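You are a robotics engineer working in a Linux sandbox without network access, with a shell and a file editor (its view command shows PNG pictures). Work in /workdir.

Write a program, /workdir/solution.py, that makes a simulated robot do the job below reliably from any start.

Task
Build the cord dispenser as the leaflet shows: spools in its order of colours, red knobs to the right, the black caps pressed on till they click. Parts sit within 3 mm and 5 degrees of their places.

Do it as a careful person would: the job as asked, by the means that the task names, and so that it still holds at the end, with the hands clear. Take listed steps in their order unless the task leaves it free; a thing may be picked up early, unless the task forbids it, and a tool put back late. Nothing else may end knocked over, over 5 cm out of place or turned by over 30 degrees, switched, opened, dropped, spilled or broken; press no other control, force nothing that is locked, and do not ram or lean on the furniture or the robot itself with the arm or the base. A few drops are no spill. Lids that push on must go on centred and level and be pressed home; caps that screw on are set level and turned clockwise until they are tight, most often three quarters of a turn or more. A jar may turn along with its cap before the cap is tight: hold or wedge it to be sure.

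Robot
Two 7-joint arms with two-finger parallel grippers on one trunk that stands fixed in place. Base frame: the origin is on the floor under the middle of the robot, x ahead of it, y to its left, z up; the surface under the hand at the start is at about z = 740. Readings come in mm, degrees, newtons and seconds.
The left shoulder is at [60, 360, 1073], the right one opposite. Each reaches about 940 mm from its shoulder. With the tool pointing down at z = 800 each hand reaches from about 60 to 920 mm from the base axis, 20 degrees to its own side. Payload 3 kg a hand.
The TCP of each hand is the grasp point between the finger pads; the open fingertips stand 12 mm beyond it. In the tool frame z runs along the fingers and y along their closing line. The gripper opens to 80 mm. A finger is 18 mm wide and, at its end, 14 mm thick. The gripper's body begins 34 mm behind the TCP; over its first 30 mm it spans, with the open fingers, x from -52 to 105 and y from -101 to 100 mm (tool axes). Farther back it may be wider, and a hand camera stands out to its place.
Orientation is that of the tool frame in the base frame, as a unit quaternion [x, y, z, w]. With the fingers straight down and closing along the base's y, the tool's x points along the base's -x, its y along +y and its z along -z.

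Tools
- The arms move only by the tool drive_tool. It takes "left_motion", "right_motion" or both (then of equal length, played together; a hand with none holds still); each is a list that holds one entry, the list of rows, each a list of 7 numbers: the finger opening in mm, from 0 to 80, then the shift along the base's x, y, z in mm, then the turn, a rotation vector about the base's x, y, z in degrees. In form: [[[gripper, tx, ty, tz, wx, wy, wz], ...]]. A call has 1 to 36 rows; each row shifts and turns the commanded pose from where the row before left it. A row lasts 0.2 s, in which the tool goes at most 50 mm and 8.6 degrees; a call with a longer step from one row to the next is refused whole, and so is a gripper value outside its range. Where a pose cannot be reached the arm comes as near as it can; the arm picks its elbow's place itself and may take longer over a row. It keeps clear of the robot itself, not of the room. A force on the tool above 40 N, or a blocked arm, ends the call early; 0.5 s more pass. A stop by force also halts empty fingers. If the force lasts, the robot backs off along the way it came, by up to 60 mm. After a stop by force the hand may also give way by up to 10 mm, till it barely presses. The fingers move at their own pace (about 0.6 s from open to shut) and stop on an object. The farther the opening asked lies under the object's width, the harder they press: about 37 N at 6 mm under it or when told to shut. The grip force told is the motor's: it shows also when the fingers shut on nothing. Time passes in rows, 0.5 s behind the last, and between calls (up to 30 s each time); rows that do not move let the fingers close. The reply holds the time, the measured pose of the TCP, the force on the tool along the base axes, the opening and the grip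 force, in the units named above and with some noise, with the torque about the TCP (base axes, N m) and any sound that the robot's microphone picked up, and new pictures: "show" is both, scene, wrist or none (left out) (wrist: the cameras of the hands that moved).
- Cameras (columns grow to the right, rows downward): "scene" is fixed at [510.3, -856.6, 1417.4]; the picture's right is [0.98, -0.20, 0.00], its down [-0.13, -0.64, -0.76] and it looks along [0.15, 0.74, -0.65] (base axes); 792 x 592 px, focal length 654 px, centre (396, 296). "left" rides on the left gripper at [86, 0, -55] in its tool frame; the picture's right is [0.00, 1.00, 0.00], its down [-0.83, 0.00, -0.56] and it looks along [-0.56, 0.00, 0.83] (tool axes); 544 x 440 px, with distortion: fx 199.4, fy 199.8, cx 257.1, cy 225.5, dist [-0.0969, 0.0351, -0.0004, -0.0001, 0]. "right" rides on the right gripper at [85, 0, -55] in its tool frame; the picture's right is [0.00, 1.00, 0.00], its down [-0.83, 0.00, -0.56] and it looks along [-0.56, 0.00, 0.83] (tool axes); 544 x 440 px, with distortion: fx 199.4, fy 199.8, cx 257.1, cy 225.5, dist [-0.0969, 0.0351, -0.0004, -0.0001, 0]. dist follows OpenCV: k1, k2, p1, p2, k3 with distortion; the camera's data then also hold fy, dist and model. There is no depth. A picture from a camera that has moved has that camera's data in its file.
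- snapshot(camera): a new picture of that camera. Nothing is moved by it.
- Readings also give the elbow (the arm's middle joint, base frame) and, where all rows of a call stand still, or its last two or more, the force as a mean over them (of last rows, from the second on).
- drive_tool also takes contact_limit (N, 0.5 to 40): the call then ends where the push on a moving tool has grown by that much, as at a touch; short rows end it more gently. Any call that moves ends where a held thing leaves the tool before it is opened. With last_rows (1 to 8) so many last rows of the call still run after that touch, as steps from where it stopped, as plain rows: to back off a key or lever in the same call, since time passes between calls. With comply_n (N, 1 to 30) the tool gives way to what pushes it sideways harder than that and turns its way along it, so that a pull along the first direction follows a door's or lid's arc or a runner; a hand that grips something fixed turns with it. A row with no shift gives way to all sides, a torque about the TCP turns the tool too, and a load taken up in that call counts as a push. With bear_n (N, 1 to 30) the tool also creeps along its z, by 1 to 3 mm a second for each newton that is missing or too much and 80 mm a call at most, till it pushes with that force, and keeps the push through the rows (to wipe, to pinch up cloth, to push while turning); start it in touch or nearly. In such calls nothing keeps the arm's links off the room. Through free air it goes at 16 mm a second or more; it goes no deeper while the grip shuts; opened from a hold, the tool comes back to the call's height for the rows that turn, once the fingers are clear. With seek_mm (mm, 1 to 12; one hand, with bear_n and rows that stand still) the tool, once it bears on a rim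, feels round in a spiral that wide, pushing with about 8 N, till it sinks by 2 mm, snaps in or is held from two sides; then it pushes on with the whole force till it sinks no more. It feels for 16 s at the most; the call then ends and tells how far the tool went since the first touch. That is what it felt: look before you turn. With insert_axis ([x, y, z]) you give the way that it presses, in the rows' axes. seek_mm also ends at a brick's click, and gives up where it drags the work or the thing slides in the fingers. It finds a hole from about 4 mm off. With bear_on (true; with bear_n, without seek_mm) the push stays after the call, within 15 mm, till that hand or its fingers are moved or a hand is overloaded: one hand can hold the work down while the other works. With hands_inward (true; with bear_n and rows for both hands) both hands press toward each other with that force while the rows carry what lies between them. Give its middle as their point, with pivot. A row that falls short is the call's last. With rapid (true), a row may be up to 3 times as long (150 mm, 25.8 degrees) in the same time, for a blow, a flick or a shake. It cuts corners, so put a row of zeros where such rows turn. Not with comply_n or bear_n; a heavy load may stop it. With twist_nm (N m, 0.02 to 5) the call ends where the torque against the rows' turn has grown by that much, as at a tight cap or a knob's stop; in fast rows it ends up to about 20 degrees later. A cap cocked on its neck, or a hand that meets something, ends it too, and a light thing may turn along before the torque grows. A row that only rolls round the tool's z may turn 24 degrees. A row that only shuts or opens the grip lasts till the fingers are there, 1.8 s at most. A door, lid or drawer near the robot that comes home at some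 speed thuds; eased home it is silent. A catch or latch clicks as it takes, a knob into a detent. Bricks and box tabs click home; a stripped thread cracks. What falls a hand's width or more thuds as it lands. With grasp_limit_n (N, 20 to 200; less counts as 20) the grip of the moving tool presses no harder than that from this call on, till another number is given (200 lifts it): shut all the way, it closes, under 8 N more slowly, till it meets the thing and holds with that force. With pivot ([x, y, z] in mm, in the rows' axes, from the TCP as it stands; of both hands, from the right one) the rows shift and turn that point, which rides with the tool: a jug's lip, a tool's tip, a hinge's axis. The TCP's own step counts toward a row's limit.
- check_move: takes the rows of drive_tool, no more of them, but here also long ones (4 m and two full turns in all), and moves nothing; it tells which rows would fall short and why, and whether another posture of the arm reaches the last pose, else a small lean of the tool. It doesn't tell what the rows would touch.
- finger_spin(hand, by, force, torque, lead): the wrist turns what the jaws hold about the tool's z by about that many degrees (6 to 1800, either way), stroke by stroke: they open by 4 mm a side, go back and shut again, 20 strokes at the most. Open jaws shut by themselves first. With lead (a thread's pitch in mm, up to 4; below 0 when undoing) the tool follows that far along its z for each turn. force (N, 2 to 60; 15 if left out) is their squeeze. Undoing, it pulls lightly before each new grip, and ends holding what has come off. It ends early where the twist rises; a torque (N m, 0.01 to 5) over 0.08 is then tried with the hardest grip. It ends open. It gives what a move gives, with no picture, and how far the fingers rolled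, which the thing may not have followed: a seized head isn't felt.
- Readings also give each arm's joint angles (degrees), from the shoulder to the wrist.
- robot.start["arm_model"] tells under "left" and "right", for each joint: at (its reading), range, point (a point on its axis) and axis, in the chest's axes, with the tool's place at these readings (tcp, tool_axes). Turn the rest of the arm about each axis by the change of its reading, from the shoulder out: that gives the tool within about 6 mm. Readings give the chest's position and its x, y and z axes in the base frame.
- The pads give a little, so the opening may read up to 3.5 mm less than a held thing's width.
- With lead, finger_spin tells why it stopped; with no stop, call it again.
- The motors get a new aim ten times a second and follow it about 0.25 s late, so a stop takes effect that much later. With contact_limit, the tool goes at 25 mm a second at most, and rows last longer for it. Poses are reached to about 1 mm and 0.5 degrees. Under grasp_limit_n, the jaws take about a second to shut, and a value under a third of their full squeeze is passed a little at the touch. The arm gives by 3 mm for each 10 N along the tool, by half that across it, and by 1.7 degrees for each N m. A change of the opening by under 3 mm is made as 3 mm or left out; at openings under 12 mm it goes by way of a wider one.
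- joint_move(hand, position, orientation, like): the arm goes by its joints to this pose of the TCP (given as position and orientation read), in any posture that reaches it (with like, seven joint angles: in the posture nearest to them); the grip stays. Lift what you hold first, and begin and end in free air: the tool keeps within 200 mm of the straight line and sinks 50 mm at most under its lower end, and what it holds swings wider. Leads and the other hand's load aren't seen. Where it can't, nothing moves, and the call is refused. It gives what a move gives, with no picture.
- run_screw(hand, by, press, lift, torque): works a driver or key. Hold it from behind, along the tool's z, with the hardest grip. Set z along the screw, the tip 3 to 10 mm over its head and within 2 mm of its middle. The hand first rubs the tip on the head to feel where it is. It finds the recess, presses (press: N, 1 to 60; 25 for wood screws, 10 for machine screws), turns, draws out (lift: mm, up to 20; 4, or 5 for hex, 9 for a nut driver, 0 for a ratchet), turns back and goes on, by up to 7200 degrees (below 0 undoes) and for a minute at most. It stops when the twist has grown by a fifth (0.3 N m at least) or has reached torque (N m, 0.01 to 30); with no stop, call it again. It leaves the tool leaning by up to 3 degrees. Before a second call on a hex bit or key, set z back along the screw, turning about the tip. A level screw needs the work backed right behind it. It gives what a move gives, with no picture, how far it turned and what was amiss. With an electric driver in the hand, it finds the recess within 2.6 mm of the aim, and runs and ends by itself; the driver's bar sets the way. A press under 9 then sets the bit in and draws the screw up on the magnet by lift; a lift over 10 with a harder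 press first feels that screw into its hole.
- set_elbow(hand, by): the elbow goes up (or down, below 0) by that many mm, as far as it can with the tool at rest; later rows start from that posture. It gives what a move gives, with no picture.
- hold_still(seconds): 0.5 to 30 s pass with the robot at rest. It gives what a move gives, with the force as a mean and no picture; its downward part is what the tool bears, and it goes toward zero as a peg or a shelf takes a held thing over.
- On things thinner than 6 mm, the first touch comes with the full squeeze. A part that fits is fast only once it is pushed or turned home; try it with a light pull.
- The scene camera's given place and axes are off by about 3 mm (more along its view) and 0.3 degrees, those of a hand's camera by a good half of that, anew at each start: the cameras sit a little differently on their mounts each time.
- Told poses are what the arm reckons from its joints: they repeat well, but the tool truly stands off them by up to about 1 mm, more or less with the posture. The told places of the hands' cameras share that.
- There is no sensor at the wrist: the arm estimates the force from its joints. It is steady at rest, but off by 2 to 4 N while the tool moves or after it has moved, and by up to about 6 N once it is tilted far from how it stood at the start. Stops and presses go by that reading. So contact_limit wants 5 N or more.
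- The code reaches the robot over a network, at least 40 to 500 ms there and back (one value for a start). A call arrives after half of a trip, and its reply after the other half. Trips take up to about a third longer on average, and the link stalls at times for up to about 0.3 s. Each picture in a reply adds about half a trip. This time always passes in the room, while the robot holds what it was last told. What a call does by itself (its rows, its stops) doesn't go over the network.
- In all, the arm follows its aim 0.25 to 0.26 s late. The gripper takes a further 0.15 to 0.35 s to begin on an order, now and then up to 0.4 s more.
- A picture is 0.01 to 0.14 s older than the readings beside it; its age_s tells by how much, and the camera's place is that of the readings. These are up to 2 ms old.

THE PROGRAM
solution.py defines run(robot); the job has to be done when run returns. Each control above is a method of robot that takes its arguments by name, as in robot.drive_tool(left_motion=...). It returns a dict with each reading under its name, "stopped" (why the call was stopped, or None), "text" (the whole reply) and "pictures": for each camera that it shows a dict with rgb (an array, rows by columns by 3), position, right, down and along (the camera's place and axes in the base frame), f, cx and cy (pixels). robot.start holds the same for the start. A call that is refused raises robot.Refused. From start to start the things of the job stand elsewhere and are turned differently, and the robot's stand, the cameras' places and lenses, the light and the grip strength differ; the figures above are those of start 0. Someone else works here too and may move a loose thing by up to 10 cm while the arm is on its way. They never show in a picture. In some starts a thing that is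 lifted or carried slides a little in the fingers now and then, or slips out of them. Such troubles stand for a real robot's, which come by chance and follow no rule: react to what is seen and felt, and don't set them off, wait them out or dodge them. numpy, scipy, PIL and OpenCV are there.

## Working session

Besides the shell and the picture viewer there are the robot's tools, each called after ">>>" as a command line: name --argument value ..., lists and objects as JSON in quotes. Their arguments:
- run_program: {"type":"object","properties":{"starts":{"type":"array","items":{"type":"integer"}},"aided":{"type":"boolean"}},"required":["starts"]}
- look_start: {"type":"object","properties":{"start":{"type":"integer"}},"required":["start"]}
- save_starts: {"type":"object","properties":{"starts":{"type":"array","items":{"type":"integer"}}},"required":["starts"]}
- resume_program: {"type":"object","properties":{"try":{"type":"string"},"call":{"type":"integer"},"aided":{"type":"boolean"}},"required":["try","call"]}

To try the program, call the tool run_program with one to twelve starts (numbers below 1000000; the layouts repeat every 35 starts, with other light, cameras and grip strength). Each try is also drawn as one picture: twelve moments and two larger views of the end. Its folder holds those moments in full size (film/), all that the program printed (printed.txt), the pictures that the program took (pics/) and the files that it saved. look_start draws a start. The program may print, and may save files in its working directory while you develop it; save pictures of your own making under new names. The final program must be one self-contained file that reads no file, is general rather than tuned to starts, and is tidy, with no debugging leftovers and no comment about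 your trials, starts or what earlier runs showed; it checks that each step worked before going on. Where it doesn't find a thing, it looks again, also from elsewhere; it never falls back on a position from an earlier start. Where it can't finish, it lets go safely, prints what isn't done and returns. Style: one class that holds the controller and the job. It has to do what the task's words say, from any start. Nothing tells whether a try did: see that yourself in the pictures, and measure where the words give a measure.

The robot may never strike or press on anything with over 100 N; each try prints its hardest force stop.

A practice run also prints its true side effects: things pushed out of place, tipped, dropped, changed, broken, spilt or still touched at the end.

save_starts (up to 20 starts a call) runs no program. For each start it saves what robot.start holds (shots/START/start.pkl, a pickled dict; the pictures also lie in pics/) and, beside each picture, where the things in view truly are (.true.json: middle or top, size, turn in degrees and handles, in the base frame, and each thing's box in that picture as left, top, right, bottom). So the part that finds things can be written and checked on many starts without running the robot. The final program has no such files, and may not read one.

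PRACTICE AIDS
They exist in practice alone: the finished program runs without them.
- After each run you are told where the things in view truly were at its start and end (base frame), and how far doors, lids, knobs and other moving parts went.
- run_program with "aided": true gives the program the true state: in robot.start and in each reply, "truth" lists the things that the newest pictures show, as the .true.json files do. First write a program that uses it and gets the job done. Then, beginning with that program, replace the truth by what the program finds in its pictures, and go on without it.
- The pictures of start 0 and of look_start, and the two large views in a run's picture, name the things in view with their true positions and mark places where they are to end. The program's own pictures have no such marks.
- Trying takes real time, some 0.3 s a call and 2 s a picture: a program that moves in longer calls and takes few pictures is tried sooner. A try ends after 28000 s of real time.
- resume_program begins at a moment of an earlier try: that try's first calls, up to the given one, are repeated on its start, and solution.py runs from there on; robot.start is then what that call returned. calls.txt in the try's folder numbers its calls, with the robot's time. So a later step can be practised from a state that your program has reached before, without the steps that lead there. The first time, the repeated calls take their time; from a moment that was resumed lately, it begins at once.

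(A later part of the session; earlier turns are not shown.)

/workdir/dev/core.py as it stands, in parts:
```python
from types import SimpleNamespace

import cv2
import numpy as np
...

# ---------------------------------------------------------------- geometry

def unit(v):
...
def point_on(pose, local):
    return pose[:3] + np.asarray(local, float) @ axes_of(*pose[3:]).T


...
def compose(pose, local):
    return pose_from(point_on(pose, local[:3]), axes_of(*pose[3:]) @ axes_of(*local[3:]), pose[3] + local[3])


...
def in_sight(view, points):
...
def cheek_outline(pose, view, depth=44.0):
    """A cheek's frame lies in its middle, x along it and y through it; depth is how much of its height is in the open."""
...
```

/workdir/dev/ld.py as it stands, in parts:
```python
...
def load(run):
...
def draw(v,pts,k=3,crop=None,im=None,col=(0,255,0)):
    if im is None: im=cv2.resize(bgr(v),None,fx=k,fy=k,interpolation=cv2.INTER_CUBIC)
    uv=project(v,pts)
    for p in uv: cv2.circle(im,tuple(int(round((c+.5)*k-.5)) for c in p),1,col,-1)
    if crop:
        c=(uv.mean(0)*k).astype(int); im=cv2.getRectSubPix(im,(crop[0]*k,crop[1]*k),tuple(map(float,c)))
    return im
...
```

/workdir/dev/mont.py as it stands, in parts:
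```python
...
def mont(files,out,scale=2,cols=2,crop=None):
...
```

```bash
cd /workdir; sed -n '421,$p' dev/job.py
```

```text
        if self.table is None:
            self.table = find_table_edge(views)[0]
        headings = np.arange(-150.0, -29.0, 2)
        self.rod_board = find_rectangles(views, ROD_BOARD_HALF, warmth, (BOARD_TOP, TABLE), headings)[0][0]
        boards = find_rectangles(views, SPOOL_BOARD_HALF, warmth, (BOARD_TOP, TABLE), headings, 12)
        board = max(boards, key=lambda found: found[1] - (distance(found[0], self.rod_board) < 170))[0]
        if self.spool_board is None or distance(board, self.spool_board) > 6:
            self.spool_board = board
        self.seek_plinth(views)
        for part in self.parts:
            if not part.lost and part.local is None and not (self.load and self.load.part is part):
                if all(distance(pose, part.pose) > 15 for pose in self.sightings(part, views)):
                    part.lost = True
        for part in self.parts:
            if part.lost and part.pose is not None:
                self.place_roughly(part, views)
        return views

    def seek_plinth(self, views):
        pose, _ = find_rectangles(views, PLINTH_HALF, darkness, (PLINTH_TOP, TABLE + 2), np.arange(-150.0, -29.0, 2))[0]
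        if self.plinth is None or distance(pose, self.plinth) > 14 or abs(pose[3] - self.plinth[3]) > 6:
            self.move_plinth(pose)
            self.plinth_seen_by = None

    def move_plinth(self, pose):
        self.plinth = pose
        for part in self.parts:
            if part.seat is not None:
                part.goal = compose(pose, part.seat)
            if part.local is not None:
                part.pose = compose(pose, part.local)

    def see_plinth(self, hand, again=False):
        """Measures the plinth, and the spools on it, with this hand's camera. The first time, it measures the camera too."""
        if self.plinth_seen_by == hand and not again:
            return None
        first = hand not in self.calibrated and not self.load
        spread = [5, 5, 1, 3] + ([3, 3, 3, 0.25, 0.25, 0.25] if first else [0] * 6)
        slots = [np.sign(cheek.seat[0]) for cheek in self.cheeks if cheek.local is None]

        def model(numbers, view):
            outline = plinth_outline(pose_at(numbers[:3], numbers[3]), mounted(view, numbers[4:]), slots)
            return np.vstack([outline, pad_outline(view)]) if first else outline

        for attempt in range(5):
            if attempt > 1:
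                self.survey(attempt)
            views = [self.screened(self.look_at(hand, self.plinth[:3], self.plinth[3] + 90 + SIDES[hand] * turn, 200 + 15 * attempt))
                     for turn in ((90, 45, 0) if first else (65, 0))]
            for offsets in ([(0, 0, 0)], product((0, -11, 11), (0, -11, 11), (0, -5, 5))):
                numbers, score = best_of(fit(views, model, np.r_[self.plinth[:2] + (x, y), PLINTH_TOP, self.plinth[3] + turn, self.mount[hand]],
                                             spread) for x, y, turn in offsets)
                if score > 0.7:
                    break
            if score > 0.55:
                self.mount[hand], self.plinth_seen_by = numbers[4:], hand
                self.calibrated |= {hand} if first else set()
                self.move_plinth(pose_at(numbers[:3], numbers[3]))
                self.check_spools(mounted(views[-1], self.mount[hand]))
                return [mounted(view, self.mount[hand]) for view in views]
            self.seek_plinth([mounted(views[-1], self.mount[hand])])
        raise Setback("the plinth is not to be found")

    def plinth_stays(self, view):
        slots = [np.sign(cheek.seat[0]) for cheek in self.cheeks if cheek.local is None]
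        pose, score = fit([self.screened(view)], lambda pose, view: plinth_outline(pose, view, slots), self.plinth, [3, 3, 0, 2, 0, 0],
                          widths=(5, 3, 2))
        return score > 0.55 and distance(pose, self.plinth) < 1.8 and abs(pose[3] - self.plinth[3]) < 1.2

    def check_spools(self, view):
        for spool in self.spools.values():
            if spool.local is not None and not any(rod.local is not None and rod.seat[1] == spool.seat[1] for rod in self.rods):
                pose, score = best_of(fit([self.screened(view, spool)], spool_outline, compose(spool.pose, pose_at(along * X)),
                                          [4, 2, 1, 3, 1, 0], lambda view: tinted(view, spool.colour)) for along in (0, -5, 5))
                local = relative(self.plinth, pose)
                if score > 0.4 and np.abs(local - spool.seat)[1:3].max() < 4:
                    spool.pose, spool.local = pose, local
                else:
                    spool.local, spool.lost = None, True

    def seated(self, spool):
        return spool.local is not None and abs(spool.local[0] - spool.seat[0]) < 2.0 and abs(wrap(spool.local[3], 180)) < 4

    def cheek_stands(self, cheek, views):
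        pose, score = fit([self.screened(view, cheek) for view in views], cheek_outline, cheek.goal, [1.5, 1.5, 3, 1, 3, 0],
                          widths=(5, 3, 2))
        error = relative(cheek.goal, pose)
        if score > 0.4 and np.abs(error[:5]).max() < 2.2:
            return True
        cheek.local, cheek.lost, cheek.pose = None, score < 0.4, pose
        return False

    def threaded(self, rod):
        return on_line(rod, rod.pose[:3])

    def strain(self, site):
        """By how much the arms would have to overreach if the plinth stood here."""
        return max(stretch("left", compose(site, pose_at((SPOOL_PITCH, ROW_Y, 20)))) - REACH + 8,
                   stretch("right", compose(site, pose_at((-SLOT_X, 0, 25), 90, 8))) - REACH + 8, 0)

    def plinth_site(self):
        """The nearest place, square to the table's edge, at which the plinth is best reached and to which it can be slid."""
        sites = [pose_at((*point_on(self.table, (x, y, 0))[:2], PLINTH_TOP), self.table[3] - 90)
                 for x in np.arange(PLINTH_HALF[1] + 14, 280, 6) for y in np.arange(-300, 150, 6)]
        others = self.obstacles(on_table_only=True)
        for site in sorted(sites, key=lambda site: self.strain(site) + 0.03 * distance(site, self.plinth)):
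            if not any(overlap(boxes_at(self.plinth + (site - self.plinth) * share, PLINTH_SHAPE, margin), others)
                       for share, margin in ((1, 13), (0.75, 5), (0.5, 3), (0.25, 0))):
                return site
        return self.plinth

    def sightings(self, part, views):
        """The poses at which these views suggest the part, the likeliest first."""
        if part.kind is CHEEK:
            found = [(compose(self.rod_board, pose_at((x, 55, 33), 90)), 0) for x in (-40, 40)]
        else:
            found = [(pose_at(place), abs(np.log(width / part.kind.blob)) + 0.15 * np.linalg.norm(unit(view.eye - place)[:2]))
                     for view in views for place, width in find_blobs(view, part.colour, TABLE + 24)
                     if 0.6 < width / part.kind.blob < 1.35 and 0 < point_in(self.table, place)[0] < 400]
        known = [mate.pose for mate in self.parts if mate is not part and not mate.lost and mate.colour == part.colour]
        last = self.spool_board if part.pose is None and part.kind in (SPOOL, CAP) else part.pose
        poses = []
        for pose, _ in sorted(found, key=lambda item: item[1] + (0 if last is None else distance(item[0], last) / 600)):
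            if all(distance(pose, taken) > 24 for taken in known + poses):
                poses.append(pose)
        return poses

    def place_roughly(self, part, views):
        for guess in self.sightings(part, views)[:4]:
            pose, score = guess, 1.0
            if part.kind is not CHEEK:
                view = min(views, key=lambda view: distance(view.eye, guess) + 999 * ~in_sight(view, guess[:3]))
                pose, score = part.kind.measure([view], part, guess)
            if score > 0.3:
                part.pose, part.lost = pose, False
                return

    def locate(self, part):
        """Measures the part from close by: where it was last seen, else wherever a survey suggests it."""
        for attempt in range(4):
            guesses = self.sightings(part, self.survey(attempt - 1))[:3] if attempt else [part.pose] * (part.pose is not None)
            for guess in guesses:
                pose = self.examine(part, guess)
                if pose is not None:
                    moved = not attempt and not part.lost and distance(pose, part.pose) > 15
                    part.pose, part.lost = pose, False
                    if not moved:
                        return
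                    break
            else:
                part.local, part.lost = None, True
        raise Setback(f"{part.name} is not to be found")

    def examine(self, part, guess):
        usual = "left" if part.kind in (SPOOL, CAP) else "right"
        hand = min(HANDS, key=lambda hand: max(stretch(hand, pose_at(guess[:3])), REACH + 40) + 30 * (hand != usual))
        gap = 170 if part.kind in (CHEEK, ROD) else 140
        for _ in range(3):
            view = self.look_at(hand, guess[:3], bearing(hand, guess), gap)
            place = guess[:3] if part.kind is CHEEK else self.unclaimed_blob(view, part, guess)
            if place is None:
                return None
            near, guess = distance(place, guess) < 25, pose_at(place, *guess[3:])
            if near:
                break
        views = [view, self.look_at(hand, guess[:3], bearing(hand, guess) + 70 * SIDES[hand], gap)]
        pose, score = part.kind.measure([self.screened(view, part) for view in views], part, guess)
        if score < 0.42 or not TABLE < pose[2] < TABLE + 90:
            return None
        if part.kind is CAP:
            pose = self.facing_bore(hand, pose)
        return pose

    def unclaimed_blob(self, view, part, guess):
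        known = [mate.pose for mate in self.parts if mate is not part and not mate.lost and mate.colour == part.colour]
        places = [place for place, width in find_blobs(view, part.colour, guess[2])
                  if 0.6 < width / part.kind.blob < 1.35 and distance(place, guess) < 160 and point_in(self.table, place)[0] > 0
                  and all(distance(place, pose) > 18 for pose in known)]
        return min(places, key=lambda place: distance(place, guess), default=None)

    def facing_bore(self, hand, cap):
        """The cap's pose with its x toward the bore, found by a look at one of its ends."""
        heading = min((cap[3], cap[3] + 180), key=lambda heading: abs(wrist_turn(hand, pose_at(cap[:3], heading))))
        view = self.look_at(hand, cap[:3], heading, 140, 8)
        end = np.sign(point_in(cap, view.eye)[0])
        return cap if (hollowness(view, cap, end) > 0.27) == (end > 0) else compose(cap, pose_at((0, 0, 0), 180))

    # ------------------------------------------------------ gripping, carrying

    def obstacles(self, without=None, on_table_only=False):
        """The boxes of all that is known to stand about; on_table_only leaves out the table, the plinth and what is on it."""
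        boxes = [boxes_at(pose_at((0, 0, TABLE - 100)), [((0, 0, 0), (1, 1, 1) if on_table_only else (2000, 2000, 100))])]
        for board, half in ((self.spool_board, SPOOL_BOARD_HALF), (self.rod_board, ROD_BOARD_HALF)):
            if board is not None:
                boxes.append(boxes_at(board, [((0, 0, -4), (*half, 4))]))
        if self.leaflet is not None:
            boxes.append(boxes_at(self.leaflet, [((30, 0, 150), (30, 185, 150))]))
        if self.plinth is not None and not on_table_only:
            boxes.append(boxes_at(self.plinth, PLINTH_SHAPE))
        boxes += [boxes_at(part.pose, part.kind.shape) for part in self.standing(without)
                  if part.local is None or not on_table_only]
        return np.vstack(boxes)

    def standing(self, without=None):
        return [part for part in self.parts if not part.lost and part is not without and not (self.load and self.load.part is part)]

    def screened(self, view, without=None):
        """The view, told which parts may hide something from it."""
        poses = [(part.pose, part.kind) for part in self.standing(without)]
        if self.load:
            poses.append((compose(self.measured(self.load.hand), self.load.held), self.load.part.kind))
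        view.blocks = [(compose(pose, pose_at(middle)), np.add(half, -1.5 if kind is SPOOL else 0.5))
                       for pose, kind in poses for middle, half in kind.shape if distance(pose, view.eye) < 350]
        return view

    def best_hold(self, hand, part, poses, grip, width, near=None):
        """The cost and the hand's pose, at the first of these poses of the part, of the best hold that is free at them all."""
        turns = part.kind.turns
        frames = axes_of(*poses[0][3:]) @ turns @ axes_of(*grip[3:])
        turns = turns[(np.abs(frames[:, 2, 1]) < 0.15) & (frames[:, 2, 2] > 0.5)]
        options = []
        for turn in turns:
            holds = [pose_from(pose[:3] + axes @ grip[:3], axes @ axes_of(*grip[3:]))
                     for pose in poses for axes in [axes_of(*pose[3:]) @ turn]]
            if all(stretch(hand, hold) < REACH and abs(wrist_turn(hand, hold)) < 150 for hold in holds):
                hold = holds[0]
                cost = abs(hold[4]) / 2 + abs(hold[5]) + abs(wrist_turn(hand, hold)) / 25
                cost += 30 * sum(distance(hold, bad) < 8 and angle_between(hold, bad) < 15 for bad in part.bad_grasps)
                options.append((cost if near is None else angle_between(hold, near), holds))
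        if options and near is not None:
            return min(options, key=lambda option: option[0])[0], min(options, key=lambda option: option[0])[1][0]
        obstacles, shape = self.obstacles(part), hand_shape(width + FINGER_ROOM)
        for cost, holds in sorted(options, key=lambda option: option[0]):
            if not any(overlap(boxes_at(hold, shape), obstacles) for hold in holds):
                return cost, holds[0]
        return None

    def plan(self, part, start, goals, hands):
        """The best hand and grasp to take the part from start to all the goals, if there is one."""
        plans = []
        for (rank, hand), grasp in product(enumerate(hands), part.kind.grasps):
            here = self.best_hold(hand, part, [start], grasp.pose, grasp.width)
            there = here and (self.best_hold(hand, part, goals, grasp.pose, grasp.width) if goals else here)
            if there:
                plans.append(SimpleNamespace(cost=here[0] + there[0] + grasp.penalty + 20 * rank, hand=hand, grasp=grasp,
                                             start=start, pose=here[1]))
        return min(plans, key=lambda plan: plan.cost, default=None)

    def resting_places(self, part):
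        """Free poses in which the part can be left to be gripped anew: empty cradles, then the table."""
        obstacles = self.obstacles(part)[1:]
        if part.kind is SPOOL:
            cradles = [compose(self.spool_board, cradle) for cradle in self.cradles]
            yield from sorted((cradle for cradle in cradles if all(distance(cradle, mate.pose) > 35 for mate in self.standing())),
                              key=lambda cradle: distance(cradle, part.pose))
        places = [point_on(self.table, (x, y, 0)) for x in range(70, 330, 35) for y in range(-560, 240, 35)]
        count = 0
        for place in sorted(places, key=lambda place: distance(place, part.pose) + distance(place, part.goal)):
            for (height, pitch, roll), heading in product(part.kind.rests, (0, 90, 180, -90)):
                pose = pose_at(place + height * Z, heading, pitch, roll)
                if count < 60 and not overlap(boxes_at(pose, part.kind.shape, 22), obstacles):
                    count += 1
                    yield pose

    def fetch(self, part, hands, seats, located=False):
        """Picks the part up so that it can go to these poses on the plinth, setting it down on the way if need be."""
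        for _ in range(3):
            if not located:
                self.locate(part)
            goals, located = [compose(self.plinth, seat) for seat in seats], False
            plan = self.plan(part, part.pose, goals, hands)
            if plan:
                self.pick(part, plan)
                return plan.hand
            for rest in self.resting_places(part):
                plan = self.plan(part, rest, goals, hands) and self.plan(part, part.pose, [rest], sorted(HANDS, key=lambda hand: stretch(hand, pose_at(part.pose[:3]))))
                if plan:
                    self.pick(part, plan)
                    self.set_down(rest)
                    break
            else:
                break
        raise Setback(f"no way to grip {part.name}")

    def close_on(self, part, plan, together=False):
        """Lowers the open fingers round the part and shuts them."""
        hand, width = plan.hand, plan.grasp.width
        rise = heights(boxes_at(plan.start, part.kind.shape))[1] + 18 - plan.pose[2]
        above = shifted(plan.pose, rise * way_out(plan.pose))
        self.travel(hand, above, together=together, opening=width + FINGER_ROOM + 6 * (part.kind is CHEEK))
        self.settle(hand, above)
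        if self.move(hand, plan.pose, feel=11, rest=2) and part.kind is not SPOOL:
            self.settle(hand, plan.pose)
        if distance(self.measured(hand), plan.pose) > 3.5 or not -3.5 < self.grip(hand, 0) - width < 2.5:
            part.bad_grasps.append(plan.pose)
            self.open_and_leave(hand, width)
            raise Setback(f"the fingers did not get hold of {part.name}")

    def take(self, part, plan):
        """Notes how the part sits between the shut fingers, and how that looks."""
        hand = plan.hand
        held = compose(relative(self.measured(hand), plan.pose) * [1, 0, 1, 0, 1, 0], inverse(plan.grasp.pose))
        seeming, score = measure_slide(self.look(hand), part, held)
        self.load = SimpleNamespace(hand=hand, part=part, width=plan.grasp.width, origin=plan.start, gripped=held, held=held,
                                    seeming=seeming if score > 0.4 and np.abs(seeming).max() < 4 else np.zeros(6))
        part.local = None

    def pick(self, part, plan):
        self.close_on(part, plan)
        self.take(part, plan)
        self.drive_on(plan.hand, 24 * Z, speed=8)

    def note_slide(self, view):
        """Allows for it if the held part has slid in the fingers."""
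        load = self.load
        seeming, score = measure_slide(view, load.part, load.gripped)
        slid = compose((seeming - load.seeming) * [1, 0, 1, 0, 1, 0], load.gripped)
        ends = [middle + np.multiply(half, end) for middle, half in load.part.kind.shape for end in (X, -X)]
        if score > 0.4 and np.abs(point_on(slid, ends) - point_on(load.gripped, ends)).max() > 2:
            load.held = slid

    def holding_at(self, pose, near=None):
        """The hand's pose at which the held part has this pose: the best one, or the one most like near."""
        load = self.load
        found = self.best_hold(load.hand, load.part, [pose], inverse(load.held), load.width, near)
        found = found or self.best_hold(load.hand, load.part, [pose], inverse(load.held), load.width, self.aim[load.hand])
        if not found:
            raise Setback(f"{load.part.name} cannot be taken there")
        return found[1]

    def arrive(self, hand, where):
        """Takes the hand to where() near the plinth, and sees whether the plinth and the held part are still as they were."""
        self.see_plinth(hand) if self.load and self.load.hand == hand else None
        self.travel(hand, where())
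        view = self.look(hand)
        if not self.plinth_stays(view):
            self.see_plinth(hand, again=True)
            self.travel(hand, where())
            view = self.look(hand)
        if self.load and self.load.hand == hand:
            self.note_slide(view)

    def set_down(self, pose):
        hand, kind = self.load.hand, self.load.part.kind
        self.travel(hand, shifted(self.holding_at(pose), 30 * Z))
        self.note_slide(self.look(hand))
        target = self.holding_at(pose)
        if kind is CHEEK and pose[2] > TABLE + 35 and abs(axes_of(*pose[3:])[2, 2]) > 0.9:
            self.ease_in(hand, target)
        else:
            self.settle(hand, shifted(target, 15 * Z), speed=8)
            self.move(hand, target, feel=8, rest=2)
        self.let_go(pose)

    def let_go(self, pose, local=None):
        load, self.load = self.load, None
        load.part.pose, load.part.local, load.part.lost = pose, local, False
        self.open_and_leave(load.hand, load.width)

    def open_and_leave(self, hand, width):
        self.grip(hand, width + FINGER_ROOM)
        self.drive_on(hand, 42 * way_out(self.aim[hand]), speed=10)

    def lose(self):
        """The held part is gone; it is to be sought under the hand."""
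        load, self.load = self.load, None
        load.part.pose, load.part.lost = compose(self.measured(load.hand), load.held), True
        if load.part.kind is not ROD or not self.threaded(load.part):
            load.part.pose[2] = TABLE + 22

    # ---------------------------------------------------------------- looking

    def find_mount(self, hand):
        """A first measure of how the hand's camera sits, from its own finger pads."""
        picture = self.reading["pictures"][hand]
        self.gains[hand] = white_balance(picture)
        view = make_view(picture, self.reading[hand + "_position"], self.reading[hand + "_grip_width"], np.zeros(6))
        self.mount[hand] = best_of(fit([view], lambda mount, view: pad_outline(mounted(view, mount)), [0.8 * a, b, 0.6 * a, 0, 0, 0],
                                       [4, 4, 4, 0.1, 0.1, 0.2], widths=(5, 3, 2, 2)) for a, b in product((-3, 0, 3), repeat=2))[0]

    def look(self, hand):
        self.drive({hand: self.rows(hand, [], 1, 1, 3)}, show="wrist")
        return make_view(self.reading["pictures"][hand], self.reading[hand + "_position"], self.reading[hand + "_grip_width"],
                         self.mount[hand], self.gains[hand])

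    def look_at(self, hand, target, heading, gap, pitch=0.0):
        axes = axes_of(heading, pitch) @ DOWN
        pose = self.within_reach(hand, pose_at(target - axes @ (CAMERA_PLACE + gap * CAMERA_AXES[:, 2]), heading, pitch))
        while pose[2] < 1000 and not self.free(hand, [pose], 80):
            pose = shifted(pose, 8 * Z)
        self.travel(hand, pose, wide=True)
        return self.look(hand)

    def within_reach(self, hand, pose):
        while stretch(hand, pose) > REACH - 6:
            pose = shifted(pose, 5 * unit(SHOULDERS[hand] - pose[:3]) * [1, 1, 0])
        return pose

    # ----------------------------------------------------------------- moving

    def measured(self, hand):
        axes = Rotation.from_quat(self.reading[hand + "_orientation"]).as_matrix() @ DOWN
        return pose_from(self.reading[hand + "_position"], axes, self.aim[hand][3])

    def rows(self, hand, poses, speed, spin, rest):
        """Rows that lead the hand through these poses, each with the pose at which it leaves the hand."""
        rows, last = [], self.aim[hand]
        for pose in poses:
            start, pose = last, np.r_[pose[:3], pose[3] + 360 * round((last[3] + self.turn_to(hand, last, pose) - pose[3]) / 360), pose[4:]]
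            count = int(max(distance(start, pose) / speed, 1.1 * np.linalg.norm(pose[3:] - start[3:]) / spin)) + 1
            for k in range(1, count + 1):
                step = start + (pose - start) * k / count
                turn = Rotation.from_matrix(axes_of(*step[3:]) @ axes_of(*last[3:]).T).as_rotvec()
                rows.append(([self.opening[hand], *(step - last)[:3], *np.degrees(turn)], step))
                last = step
        return rows + [([self.opening[hand], 0, 0, 0, 0, 0, 0], last)] * rest

    @staticmethod
    def turn_to(hand, start, pose):
        """The change of heading from start to pose that keeps the wrist within its range."""
        return bearing(hand, pose) - bearing(hand, start) + wrist_turn(hand, pose) - wrist_turn(hand, start)

    def drive(self, rows, **options):
        """Plays each hand's rows, and tells whether they were stopped."""
        try:
            self.reading = self.robot.drive_tool(
                **{hand + "_motion": [[[float(value) for value in row] for row, _ in own]] for hand, own in rows.items()}, **options)
        except self.robot.Refused as refusal:
            raise Setback(str(refusal))
        for hand, own in rows.items():
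            self.aim[hand] = own[-1][1]
            if self.reading["stopped"]:
                self.aim[hand] = self.measured(hand)
        if self.load and (self.reading[self.load.hand + "_grip_width"] < self.load.width - 5
                          or "left the tool" in (self.reading["stopped"] or "")):
            name = self.load.part.name
            self.lose()
            raise Setback(f"{name} slipped out of the fingers")
        return bool(self.reading["stopped"])

    def move(self, hand, *poses, speed=40, spin=7.5, rest=0, feel=None):
        """Leads the hand through these poses. With feel, it goes slowly and gives False where it meets that many newtons."""
        rows = self.rows(hand, poses, 4 if feel else speed, spin, rest)
        for first in range(0, len(rows), 36):
            if self.drive({hand: rows[first:first + 36]}, **({"contact_limit": feel} if feel else {})):
                if feel:
                    return False
                raise Setback(f"the {hand} hand was stopped: {self.reading['stopped']}")
        return True

    def drive_on(self, hand, shift, **options):
        return self.move(hand, shifted(self.aim[hand], shift), **options)

    def settle(self, hand, pose, **options):
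        """Brings the hand to this pose as nearly as its joints allow."""
        self.move(hand, pose, rest=2, **options)
        for _ in range(4):
            error = pose - self.measured(hand)
            error[3] = wrap(error[3])
            if np.abs(error[:3]).max() < 0.45 and np.abs(error[3:]).max() < 0.3:
                break
            self.move(hand, self.aim[hand] + 0.7 * error, speed=8, rest=2)
        self.aim[hand] = self.measured(hand)
        if distance(self.aim[hand], pose) > 3:
            raise Setback(f"the {hand} hand does not reach its place")
        self.aim[hand] = self.aim[hand] + 0.5 * np.r_[(pose - self.aim[hand])[:3], 0, 0, 0]

    def grip(self, hand, opening):
        self.opening[hand] = opening
        self.move(hand, rest=5)
        return self.reading[hand + "_grip_width"]

    def free(self, hand, poses, opening):
        """Whether the hand, and what it holds, keeps well clear of everything at these poses."""
        obstacles = np.vstack([self.obstacles(), boxes_at(pose_at((0, 0, TABLE)), [((0, 0, 0), (2000, 2000, 38))])])
        for pose in poses:
            boxes = boxes_at(pose, hand_shape(opening), 7)
            if self.load and self.load.hand == hand:
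                boxes = np.vstack([boxes, boxes_at(compose(pose, self.load.held), self.load.part.kind.shape, 7)])
            if overlap(boxes, obstacles):
                return False
        return True

    def travel(self, hand, pose, together=False, wide=False, opening=None):
        """Goes up as far as needed, across and down to this pose. Unless the hands work together, the other makes way."""
        start, pose = self.aim[hand], pose.copy()
        pose[3] = start[3] + self.turn_to(hand, start, pose)
        count = int(distance(start, pose) / 14 + abs(pose[3] - start[3]) / 8) + 2
        path = start + (pose - start) * np.linspace(0, 1, count)[:, None]
        mate = self.aim[other(hand)]
        if not together and ((np.linalg.norm(path[:, :2] - mate[:2], axis=1) < 270) | (SIDES[hand] * (path[:, 1] - mate[1]) > -150)).any():
            self.park(other(hand))
        loaded = self.load and self.load.hand == hand
        later = self.opening[hand] if loaded else 80.0 if wide else self.opening[hand] if opening is None else opening
        level = min(start[2], pose[2])
        while True:
            path[:, 2] = np.linspace(max(start[2], level), max(pose[2], level), count)
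            if level > 1000 or self.free(hand, path, max(later, self.opening[hand])):
                break
            level += 8
        if path[0, 2] > start[2] + 1:
            self.move(hand, path[0], speed=20)
        self.opening[hand] = later
        self.move(hand, path[-1], speed=28 if loaded else 40, spin=6 if loaded else 7.5)
        if path[-1, 2] > pose[2]:
            self.move(hand, pose, speed=10)

    def park(self, hand):
        if distance(self.aim[hand], PARKING[hand]) > 5:
            self.drive_on(hand, max(880 - self.aim[hand][2], 0) * Z, speed=20)
            self.travel(hand, PARKING[hand], together=True, wide=True)


def run(robot):
    Assembler(robot).build()
```

```bash
cd /workdir; cat dev/harness.py dev/ld.py dev/mont.py
```

```text
"""Dev only: traces the job, logs views and truth, prints a verdict."""
import pickle,traceback,functools,time
import job
from job import *
np.set_printoptions(precision=1,suppress=True,linewidth=250)
NAMES=dict(cherry='red',canary='yellow',iris='purple',fern='green',cobalt='blue',tangerine='orange')
def short(a):
    if isinstance(a,SimpleNamespace):
        if hasattr(a,'name'): return a.name[4:]
        if hasattr(a,'cost'): return f'plan({a.hand} {a.grasp.pose} at {a.pose} cost {a.cost:.0f})'
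        if hasattr(a,'rgb'): return f'v{getattr(a,"n","")}'
        return '..'
    if isinstance(a,(list,tuple)): return '['+' '.join(map(short,a))+']'
    if callable(a): return getattr(a,'__name__','f')
    if isinstance(a,(float,np.floating)): return f'{a:.2f}'
    return str(a)
TRACED='find_parts read_order set_cheek ease_in bring_plinth set_spool set_rod thread centre_rod set_cap slip_on press_home survey see_plinth plinth_stays cheek_stands locate examine facing_bore fetch close_on note_slide set_down let_go lose recover hold_plinth put_finger'.split()
class Traced(Assembler):
    def __init__(s,robot):
        s.f=open('trace.txt','w'); s.depth=0; s.log=[]; s.calls=0; s.truth={}; s.events=[]; s.last=None
        s.note(robot.start)
        for name in ('measure_slide',):
            setattr(job,name,s.wrapf(name,getattr(job,name)))
        for k in (SPOOL,CAP,ROD,CHEEK): k.measure=s.wrapf('measure',k.measure)
        super().__init__(robot)
    def wrapf(s,name,f):
        def g(*a):
            r=f(*a); s.say(f'{name} {short(a[0])} -> {short(r)}'); return r
        return g
    def say(s,t): s.f.write(f'{s.calls:4d} {getattr(s,"reading",{}).get("time_s",0):6.1f} '+' '*s.depth+t+'\n'); s.f.flush()
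    def note(s,r):
        for n in set(t['name'] for t in r.get('truth') or []):
            new=[t for t in r['truth'] if t['name']==n]; old=s.truth.get(n,[])
            if len(new)==1 and len(old)==2: new.append(max(old,key=lambda t:np.linalg.norm(np.subtract(t['centre'],new[0]['centre']))))
            s.truth[n]=new
    def true_of(s,part,near):
        n={v:k+' cord spool' for k,v in NAMES.items()}[part.colour] if part.kind is SPOOL else 'rod cap' if part.kind is CAP else 'spool rod' if part.kind is ROD else 'dispenser cheek'
        c=point_on(near,(85,0,0)) if part.kind is ROD else near[:3]
        if n not in s.truth: return ''
        t=min(s.truth[n],key=lambda t:distance(np.array(t['centre']),c))
        return f'true-est {point_in(pose_at(c,*near[3:]),t["centre"])} yaw {t["yaw"]} tilt {t["tilt"]}'
    def drive(s,rows,**o):
        s.calls+=1
        try: return super().drive(rows,**o)
        finally:
            r=s.reading; s.note(r); heard=[l for l in r['text'].split('\n') if l.startswith('heard')]
            if r['stopped'] or heard or s.loud: s.say('  '+' '.join(f'{h} {s.measured(h)} F {r[h+"_force"]} w {r[h+"_grip_width"]}' for h in rows)+f' {(r["stopped"] or "")[:70]} {heard or ""}')
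    loud=False
    def span(s,left):
        r=super().span(left); s.say(f'span {r:.1f} F {s.reading["left_force"]} {s.reading["right_force"]}'); return r
    def look(s,hand):
        v=super().look(hand); r=s.reading; v.n=len(s.log)
        s.log.append(dict(tag=s.last,h=hand,pic=r['pictures'][hand],read={k:x for k,x in r.items() if k!='pictures'},mount=s.mount[hand].copy(),gains=s.gains[hand],call=s.calls,
            plinth=None if s.plinth is None else s.plinth.copy(),load=s.load and dict(name=s.load.part.name,held=s.load.held,gripped=s.load.gripped,seeming=s.load.seeming)))
        return v
    def after(s,name,a):
        if name=='see_plinth' and 'dispenser plinth' in s.truth:
            t=s.truth['dispenser plinth'][0]; return f' plinth {s.plinth[:4]} true-est {np.r_[t["centre"][:2],t["yaw"]]-s.plinth[[0,1,3]]} '+' '.join(f'{p.colour} {p.local[:4]}' for p in s.spools.values() if p.local is not None)
        if name=='locate': return f' {a[0].pose} '+s.true_of(a[0],a[0].pose)
        if name=='note_slide': return f' held-gripped {relative(s.load.gripped,s.load.held)} '+s.true_of(s.load.part,compose(s.measured(s.load.hand),s.load.held))
        if name=='close_on': return f' w {s.reading[a[1].hand+"_grip_width"]}'
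        return ''
    def verdict(s):
        if not s.truth: return 'no truth'
        for cam in ('scene','left','right'): s.note(s.robot.snapshot(camera=cam))
        t=s.truth['dispenser plinth'][0]; P=pose_at((*t['centre'][:2],768),t['yaw']); out=[]; worst=0
        def err(t,c,tilt):
            e=point_in(P,t['centre'])-c; return np.linalg.norm(e),e,max(abs(t['tilt']-tilt),abs(wrap(t['yaw']-P[3],90)))
        for n,c,tilt in [('dispenser cheek',(x,0,13.7),0) for x in (73.5,-73.5)]+[(k+' cord spool',(45.7*i,y,14.3),90) for k,i,y in [('fern',-1,28),('cobalt',0,28),('iris',1,28),('cherry',-1,-28),('tangerine',0,-28),('canary',1,-28)]]+[(n,(x,y,13.8),90) for n,x in (('spool rod',3.8),('rod cap',-89.2)) for y in (28,-28)]:
            d,e,a=min((err(t,c,tilt) for t in s.truth[n]),key=lambda r:r[0]); s.say(f'{n} {e} {a}'); worst=max(worst,d)
            if d>2.4 or a>3: out.append(f'{n} {e} {a:.0f}')
        return f'worst {worst:.1f} '+'; '.join(out)
def trace(name):
    f=getattr(Assembler,name)
    def g(s,*a,**k):
        if name=='see_plinth' and s.plinth_seen_by==a[0] and not k: return None
        s.say(name+' '+' '.join(map(short,a))); s.depth+=1; last,s.last=s.last,name
        try:
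            r=f(s,*a,**k); x=s.after(name,a)
            if x or r is not None: s.say('= '+('' if r is None else short(r))+x)
            return r
        except Setback as e:
            if not hasattr(e,'told'): e.told=1; s.say(f'SETBACK {e}'); s.events.append(f'{s.calls}:{str(e)[:60]}')
            raise
        finally: s.depth-=1; s.last=last
    setattr(Traced,name,g)
for n in TRACED: trace(n)
def run(robot,cls=Traced):
    s=cls(robot)
    try: s.build()
    except Exception: s.say(traceback.format_exc()); print('CRASH',traceback.format_exc()[-500:])
    try: v=s.verdict()
    except Exception as e: v=repr(e)
    s.say(f'VERDICT {v} | {s.events}'); print(v,s.events)
    pickle.dump(s.log,open('data.pkl','wb'))
import pickle,sys,glob,time
sys.path.insert(0,'/workdir/dev')
from job import *
from mont import mont
np.set_printoptions(precision=2,suppress=True,linewidth=200)
def load(run):
    d=pickle.load(open(f'/workdir/runs/{run}/data.pkl','rb')); gains={}; mounts={}
    for e in d:
        if e['h'] not in gains: gains[e['h']]=white_balance(e['pic'])
        mounts[e['h']]=e['mount']
    for e in d:
        r=e['read']; h=e['h']
        e['v']=make_view(e['pic'],r[h+'_position'],r[h+'_grip_width'],mounts[h],e.get('gains',gains[h])); e['truth']=r.get('truth') or []
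    return d
def true(d,name):
    out=[]
    for e in d:
        for t in e['truth']:
            if t['name']==name and not any(np.linalg.norm(np.subtract(t['centre'],o[:3]))<3 for o in out): out.append(pose_at(t['centre'],t['yaw']))
    return out
def bgr(v): return np.ascontiguousarray(np.clip(v.rgb[:,:,::-1]*255,0,255).astype(np.uint8))
def draw(v,pts,k=3,crop=None,im=None,col=(0,255,0)):
    if im is None: im=cv2.resize(bgr(v),None,fx=k,fy=k,interpolation=cv2.INTER_CUBIC)
    uv=project(v,pts)
    for p in uv: cv2.circle(im,tuple(int(round((c+.5)*k-.5)) for c in p),1,col,-1)
    if crop:
        c=(uv.mean(0)*k).astype(int); im=cv2.getRectSubPix(im,(crop[0]*k,crop[1]*k),tuple(map(float,c)))
    return im
S18=[f'018_start{s}' for s in (1,2,4,6,7,8,9,10,11,12,13,15)]
import cv2,sys,numpy as np
def mont(files,out,scale=2,cols=2,crop=None):
    ims=[]
    for f in files:
        im=cv2.imread(f) if isinstance(f,str) else f
        if crop: im=im[crop[1]:crop[3],crop[0]:crop[2]]
        im=cv2.resize(im,None,fx=scale,fy=scale,interpolation=cv2.INTER_CUBIC if scale>=1 else cv2.INTER_AREA)
        if isinstance(f,str): cv2.putText(im,f.split('/')[-1][:-4],(5,18),0,0.6,(0,0,255),2)
        ims.append(im)
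    h=max(i.shape[0] for i in ims); w=max(i.shape[1] for i in ims)
    ims=[cv2.copyMakeBorder(i,0,h-i.shape[0],0,w-i.shape[1],0) for i in ims]
    while len(ims)%cols: ims.append(np.zeros_like(ims[0]))
    cv2.imwrite(out,np.vstack([np.hstack(ims[i:i+cols]) for i in range(0,len(ims),cols)]))
if __name__=='__main__':
    out=sys.argv[1]; scale=float(sys.argv[2]); cols=int(sys.argv[3]); crop=eval(sys.argv[4])
    mont(sys.argv[5:],out,scale,cols,crop)
```

```bash
cd /workdir/dev; python3 - <<'E'
import re
for f in ('core.py','see.py','job.py','harness.py'):
    s=open(f).read()
    s=s.replace("from types import SimpleNamespace\n\n","")
    s=s.replace("SimpleNamespace","Record")
    if f=='core.py':
        s=s.replace('''# ---------------------------------------------------------------- geometry
''','''class Record:
    """A plain bundle of named values."""

    def __init__(self, **values):
        self.__dict__.update(values)


# ---------------------------------------------------------------- geometry
''')
    open(f,'w').write(s)
E
cd ..; python3 -c "import solution"
```

```text
(no output)
```

>>> run_program --starts '[0]' --aided true

```text
start 0: the program ran to its end; ended at 482 s after 198 calls; force stops 0; side effects: none; picture: runs/020_start0/film.png
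truly, at the start (base frame, mm): dispenser plinth middle [749.0, -135.0, 757.0], turned -86.0 degrees; dispenser cheek middle [783.0, -372.0, 781.0], turned -87.0 degrees; dispenser cheek middle [786.0, -452.0, 781.0], turned -87.0 degrees; cherry cord spool middle [767.0, 80.0, 765.0], turned 0.0 degrees; tangerine cord spool middle [705.0, 160.0, 765.0], turned 0.0 degrees; canary cord spool middle [829.0, 80.0, 765.0], turned 0.0 degrees; fern cord spool middle [705.0, 80.0, 765.0], turned 0.0 degrees; cobalt cord spool middle [829.0, 160.0, 765.0], turned 0.0 degrees; iris cord spool middle [767.0, 160.0, 765.0], turned 0.0 degrees; spool rod middle [634.0, -419.0, 767.0], turned -177.0 degrees; spool rod middle [689.0, -417.0, 767.0], turned -177.0 degrees; rod cap middle [644.0, 160.0, 761.0], turned 180.0 degrees; rod cap middle [644.0, 80.0, 761.0], turned 180.0 degrees; spool board middle [740.0, 120.0, 749.0], turned -90.0 degrees; rod board middle [730.0, -414.0, 753.0], turned -87.0 degrees; spool pack middle [622.0, 375.0, 759.0], turned -95.0 degrees
truly, at the end (base frame, mm): dispenser plinth middle [749.0, -134.0, 757.0], turned -86.0 degrees; dispenser cheek middle [763.0, -208.0, 791.0], turned -86.0 degrees; dispenser cheek middle [786.0, -452.0, 781.0], turned -87.0 degrees; cherry cord spool middle [767.0, 80.0, 765.0], turned 0.0 degrees; tangerine cord spool middle [705.0, 160.0, 765.0], turned 0.0 degrees; canary cord spool middle [829.0, 80.0, 765.0], turned 0.0 degrees; fern cord spool middle [705.0, 80.0, 765.0], turned 0.0 degrees; cobalt cord spool middle [829.0, 160.0, 765.0], turned 0.0 degrees; iris cord spool middle [767.0, 160.0, 765.0], turned 0.0 degrees; spool rod middle [634.0, -419.0, 767.0], turned -177.0 degrees; spool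 rod middle [689.0, -417.0, 767.0], turned -177.0 degrees; rod cap middle [644.0, 160.0, 761.0], turned 180.0 degrees; rod cap middle [644.0, 80.0, 761.0], turned 180.0 degrees; spool pack middle [622.0, 469.0, 759.0], turned -86.0 degrees; spool pack middle [622.0, 375.0, 759.0], turned -95.0 degrees; calculator middle [350.0, -630.0, 810.0], turned 174.0 degrees
Could not set the right cheek: the right cheek is not to be found. Not done: set the right cheek; bring the plinth within reach; set the left cheek; lay the back row of spools; lay the front row of spools; thread the first rod; thread the second rod; press on the first cap; press on the second cap; centre the first rod; centre the second rod.
worst 338.3 dispenser cheek [1.3 8.8 9.3] 10; dispenser cheek [148.3   8.8   9.3] 10; fern cord spool [-170.8  -57.   -17.3] 4; cobalt cord spool [-287.7   72.3  -17.3] 4; iris cord spool [-337.7   10.5  -17.3] 4; cherry cord spool [-166.5   60.9  -17.3] 4; tangerine cord spool [-296.4    4.6  -17.3] 4; canary cord spool [-253.6  122.7  -17.3] 4; spool rod [ 274.3 -107.6  -14.8] 1; spool rod [274.3 -51.6 -14.8] 1; rod cap [-131.6 -117.8  -20.8] 4; rod cap [-131.6  -61.8  -20.8] 4 ['45:the cheek does not stand in its slot', '81:the right cheek is not to be found', '117:the right cheek is not to be found', '153:the right cheek is not to be found', '189:the right cheek is not to be found']
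```

```bash
cd /workdir; head -70 runs/020_start0/trace.txt | cut -c1-260
```

```text
   0    0.0 find_parts 
   0    0.0  survey 0
   6   12.7   = [v0 v1 v2]
   6   12.7  measure [v1] -> [[763.5  83.3 771.7  93.6   0.    0. ] 0.93]
   6   12.7  measure [v1] -> [[691.6 158.1 789.8   6.6 -21.4   0. ] 0.80]
   6   12.7  measure [v1] -> [[809.6  82.7 784.7  -9.  -18.4   0. ] 0.76]
   6   12.7  measure [v1] -> [[704.6  82.2 766.4  92.    0.    0. ] 0.89]
   6   12.7  measure [v1] -> [[835.8 160.5 755.9  87.8   0.    0. ] 0.91]
   6   12.7  measure [v1] -> [[771.3 160.4 755.7  88.1   0.    0. ] 0.91]
   6   12.7  measure [v0] -> [[ 639.3 -506.4  762.4   92.6    1.9    0. ] 0.91]
   6   12.7  measure [v0] -> [[ 696.2 -505.4  757.7   93.8    5.8    0. ] 0.93]
   6   12.7  measure [v1] -> [[645.2  79.7 760.4  -1.9 -11.3   0. ] 0.89]
   6   12.7  measure [v1] -> [[707.7  63.6 764.    0.    0.    0. ] 0.00]
   6   12.7  measure [v1] -> [[646.  159.6 767.5  16.8 -70.4   0. ] 0.96]
   6   12.7 read_order 
   8   24.7 set_cheek right cheek
   8   24.7  see_plinth right
  16   42.4   = [v4 v5 v6] plinth [ 750.3 -135.2  768.1  -85.8] true-est [-1.3  0.2 -0.2] 
  16   42.4  fetch right cheek [right left] [[73.5  0.  13.7 90.   0.   0. ]]
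  16   42.4   locate right cheek
  16   42.4    examine right cheek [ 785.6 -374.1  781.     2.     0.     0. ]
  20   51.5     measure [v7 v8] -> [[ 783.9 -371.8  780.8    2.6    0.     0. ] 0.81]
  20   51.5     = [ 783.9 -371.8  780.8    2.6    0.     0. ]
  20   51.5    =  [ 783.9 -371.8  780.8    2.6    0.     0. ] true-est [-0.9 -0.1  0.2] yaw -87.0 tilt 0
  20   51.5   close_on right cheek plan(right [ 0.  0. 11.  0.  8.  0.] at [ 783.9 -371.8  791.8    2.6    8.     0. ] cost 12)
  27   66.7    =  w 8.9
  28   68.2   measure_slide v9 -> [[ 0.6 -0.2 -0.9 -0.2 -1.6  0. ] 0.95]
  29   70.3   = right
  32   75.1  plinth_stays v10
  32   75.1   = True
  32   75.1  note_slide v10
  32   75.1   measure_slide v10 -> [[ -3.9  -0.7   2.4  -0.3 -10.8   0. ] 0.55]
  32   75.1   =  held-gripped [-6.7  0.   2.8  0.  -9.1  0. ] true-est [ 5.7 -0.  -1.6] yaw -86.0 tilt 0
  32   75.1  ease_in right [ 761.1 -208.1  791.2    4.2   17.3    0. ]
  39   88.0  let_go [ 755.6 -208.5  781.8    4.2    0.     0. ] [73.5  0.  13.7 90.   0.   0. ]
  41   93.2  see_plinth right
  45  102.3   = [v11 v12] plinth [ 750.2 -134.7  767.8  -86. ] true-est [-1.2  0.7  0. ] 
  45  102.3  cheek_stands right cheek [v11 v12]
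  45  102.3   = False
  45  102.3  SETBACK the cheek does not stand in its slot
  45  102.3 recover 
  47  104.8 set_cheek right cheek
  47  104.8  fetch right cheek [right left] [[73.5  0.  13.7 90.   0.   0. ]]
  47  104.8   locate right cheek
  47  104.8    examine right cheek [ 755.9 -206.8  781.9    6.3   -0.4    0. ]
  51  112.6     measure [v13 v14] -> [[ 758.  -212.   783.8   13.3   -0.4    0. ] 0.33]
  51  112.6    survey 0
  57  126.8     measure [v16] -> [[703.9 156.9 768.9  84.5 -10.5   0. ] 0.83]
  57  126.8     measure [v16] -> [[818.6  82.2 785.8   5.2  55.8   0. ] 0.80]
  57  126.8     = [v15 v16 v17]
  57  126.8    examine right cheek [ 783.6 -372.1  781.     2.     0.     0. ]
  61  140.2     measure [v18 v19] -> [[ 782.9 -369.2  784.6    3.5    0.     0. ] 0.24]
  61  140.2    survey 1
  67  152.5     measure [v22] -> [[822.8  72.1 772.8  84.2   0.    0. ] 0.89]
  67  152.5     = [v20 v21 v22]
  67  152.5    examine right cheek [ 785.6 -374.1  781.     2.     0.     0. ]
  71  165.8     measure [v23 v24] -> [[ 783.2 -370.1  780.5    2.9    0.     0. ] 0.24]
  71  165.8    survey 2
  77  179.2     = [v25 v26 v27]
  77  179.2    examine right cheek [ 783.6 -374.1  781.     2.     0.     0. ]
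  81  193.5     measure [v28 v29] -> [[ 784.3 -379.7  779.1    2.6    0.     0. ] 0.21]
  81  193.5    SETBACK the right cheek is not to be found
  81  193.5 recover 
  83  196.4 set_cheek right cheek
  83  196.4  fetch right cheek [right left] [[73.5  0.  13.7 90.   0.   0. ]]
  83  196.4   locate right cheek
  83  196.4    examine right cheek [ 783.6 -374.1  781.     2.     0.     0. ]
  87  205.9     measure [v30 v31] -> [[ 782.7 -371.2  781.8    2.8    0.     0. ] 0.24]
  87  205.9    survey 0
  93  218.6     = [v32 v33 v34]
```

```bash
cd /workdir; cat > w/a.py <<'E'
import sys; sys.path.insert(0,'/workdir/dev')
from ld import *
d=load('020_start0')
ims=[]
for i in (9,10):
    v=d[i]['v']; L=d[10]['load']
    o=cheek_outline(compose(v.hand,compose(L['seeming'],L['gripped'])),v); o=o[(o[:,10]>0)&in_sight(v,o[:,:3])]
    im=draw(v,o[:,:3],2)
    if i==10:
        o=cheek_outline(compose(v.hand,compose(np.array([-3.9,-.7,2.4,-.3,-10.8,0]),L['gripped'])),v); o=o[(o[:,10]>0)&in_sight(v,o[:,:3])]
        im=draw(v,o[:,:3],2,im=im,col=(0,0,255))
    ims.append(im[200:800,300:780])
mont(ims,'w/o.png',1,2)
E
python3 w/a.py
```

```text
(no output)
```

View /workdir/w/o.png

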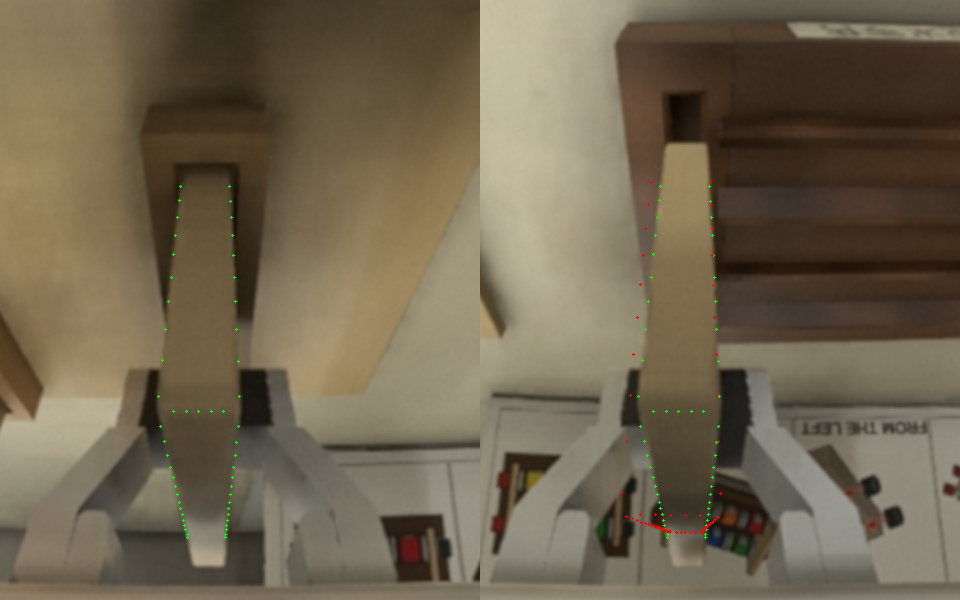

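```bash
cd /workdir; python3 - <<'E'
s=open('dev/job.py').read()
s=s.replace("""        if score > 0.4 and np.abs(point_on(slid, ends)""","""        if score > 9.4 and np.abs(point_on(slid, ends)""")
open('dev/job.py','w').write(s)
s=open('dev/harness.py').read()
s=s.replace("print(v,s.events)","print(v[:300],s.events[:6])")
s=s.replace("if d>2.4 or a>3: out.append(f'{n} {e} {a:.0f}')","if d>30: far+=1\n            elif d>2.4 or a>3: out.append(f'{n} {e} {a:.0f}')")
s=s.replace("out=[]; worst=0","out=[]; worst=0; far=0").replace("return f'worst {worst:.1f} '","return f'worst {worst:.1f} far {far} '")
open('dev/harness.py','w').write(s)
E
```

```text
(no output)
```

>>> run_program --starts '[0]' --aided true

```text
start 0: the program ran to its end; ended at 2875 s after 1406 calls; force stops 0; side effects: none; picture: runs/021_start0/film.png
truly, at the start (base frame, mm): dispenser plinth middle [749.0, -135.0, 757.0], turned -86.0 degrees; dispenser cheek middle [783.0, -372.0, 781.0], turned -87.0 degrees; dispenser cheek middle [786.0, -452.0, 781.0], turned -87.0 degrees; cherry cord spool middle [767.0, 80.0, 765.0], turned 0.0 degrees; tangerine cord spool middle [705.0, 160.0, 765.0], turned 0.0 degrees; canary cord spool middle [829.0, 80.0, 765.0], turned 0.0 degrees; fern cord spool middle [705.0, 80.0, 765.0], turned 0.0 degrees; cobalt cord spool middle [829.0, 160.0, 765.0], turned 0.0 degrees; iris cord spool middle [767.0, 160.0, 765.0], turned 0.0 degrees; spool rod middle [634.0, -419.0, 767.0], turned -177.0 degrees; spool rod middle [689.0, -417.0, 767.0], turned -177.0 degrees; rod cap middle [644.0, 160.0, 761.0], turned 180.0 degrees; rod cap middle [644.0, 80.0, 761.0], turned 180.0 degrees; spool board middle [740.0, 120.0, 749.0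], turned -90.0 degrees; rod board middle [730.0, -414.0, 753.0], turned -87.0 degrees; spool pack middle [622.0, 375.0, 759.0], turned -95.0 degrees
truly, at the end (base frame, mm): dispenser plinth middle [650.0, -72.0, 757.0], turned -88.0 degrees; dispenser cheek middle [652.0, -147.0, 782.0], turned -88.0 degrees; dispenser cheek middle [647.0, 2.0, 782.0], turned -88.0 degrees; cherry cord spool middle [620.0, -28.0, 783.0], turned 2.0 degrees; tangerine cord spool middle [622.0, -74.0, 783.0], turned 2.0 degrees; canary cord spool middle [623.0, -120.0, 782.0], turned -177.0 degrees; fern cord spool middle [676.0, -26.0, 782.0], turned -178.0 degrees; cobalt cord spool middle [678.0, -72.0, 783.0], turned 2.0 degrees; iris cord spool middle [679.0, -118.0, 782.0], turned -178.0 degrees; spool rod middle [634.0, -419.0, 767.0], turned -177.0 degrees; spool rod middle [689.0, -417.0, 767.0], turned -177.0 degrees; rod cap middle [649.0, 160.0, 761.0], turned -180.0 degrees; rod cap middle [650.0, 81.0, 761.0], turned 180.0 degrees; spool pack middle [622.0, 469.0, 759.0], turned -86.0 degrees; spool pack middle [622.0, 375.0, 759.0], turned -95.0 degrees; calculator middle [350.0, -630.0, 810.0], turned 174.0 degrees
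Could not thread the first rod: the spools do not stay in their places. Not done: thread the first rod; thread the second rod; press on the first cap; press on the second cap; centre the first rod; centre the second rod.
worst 342.7 far 4  ['778:the spools do not stay in their places', '919:the spools do not stay in their places', '1074:the spools do not stay in their places', '1251:the spools do not stay in their places', '1399:the spools do not stay in their places']
```

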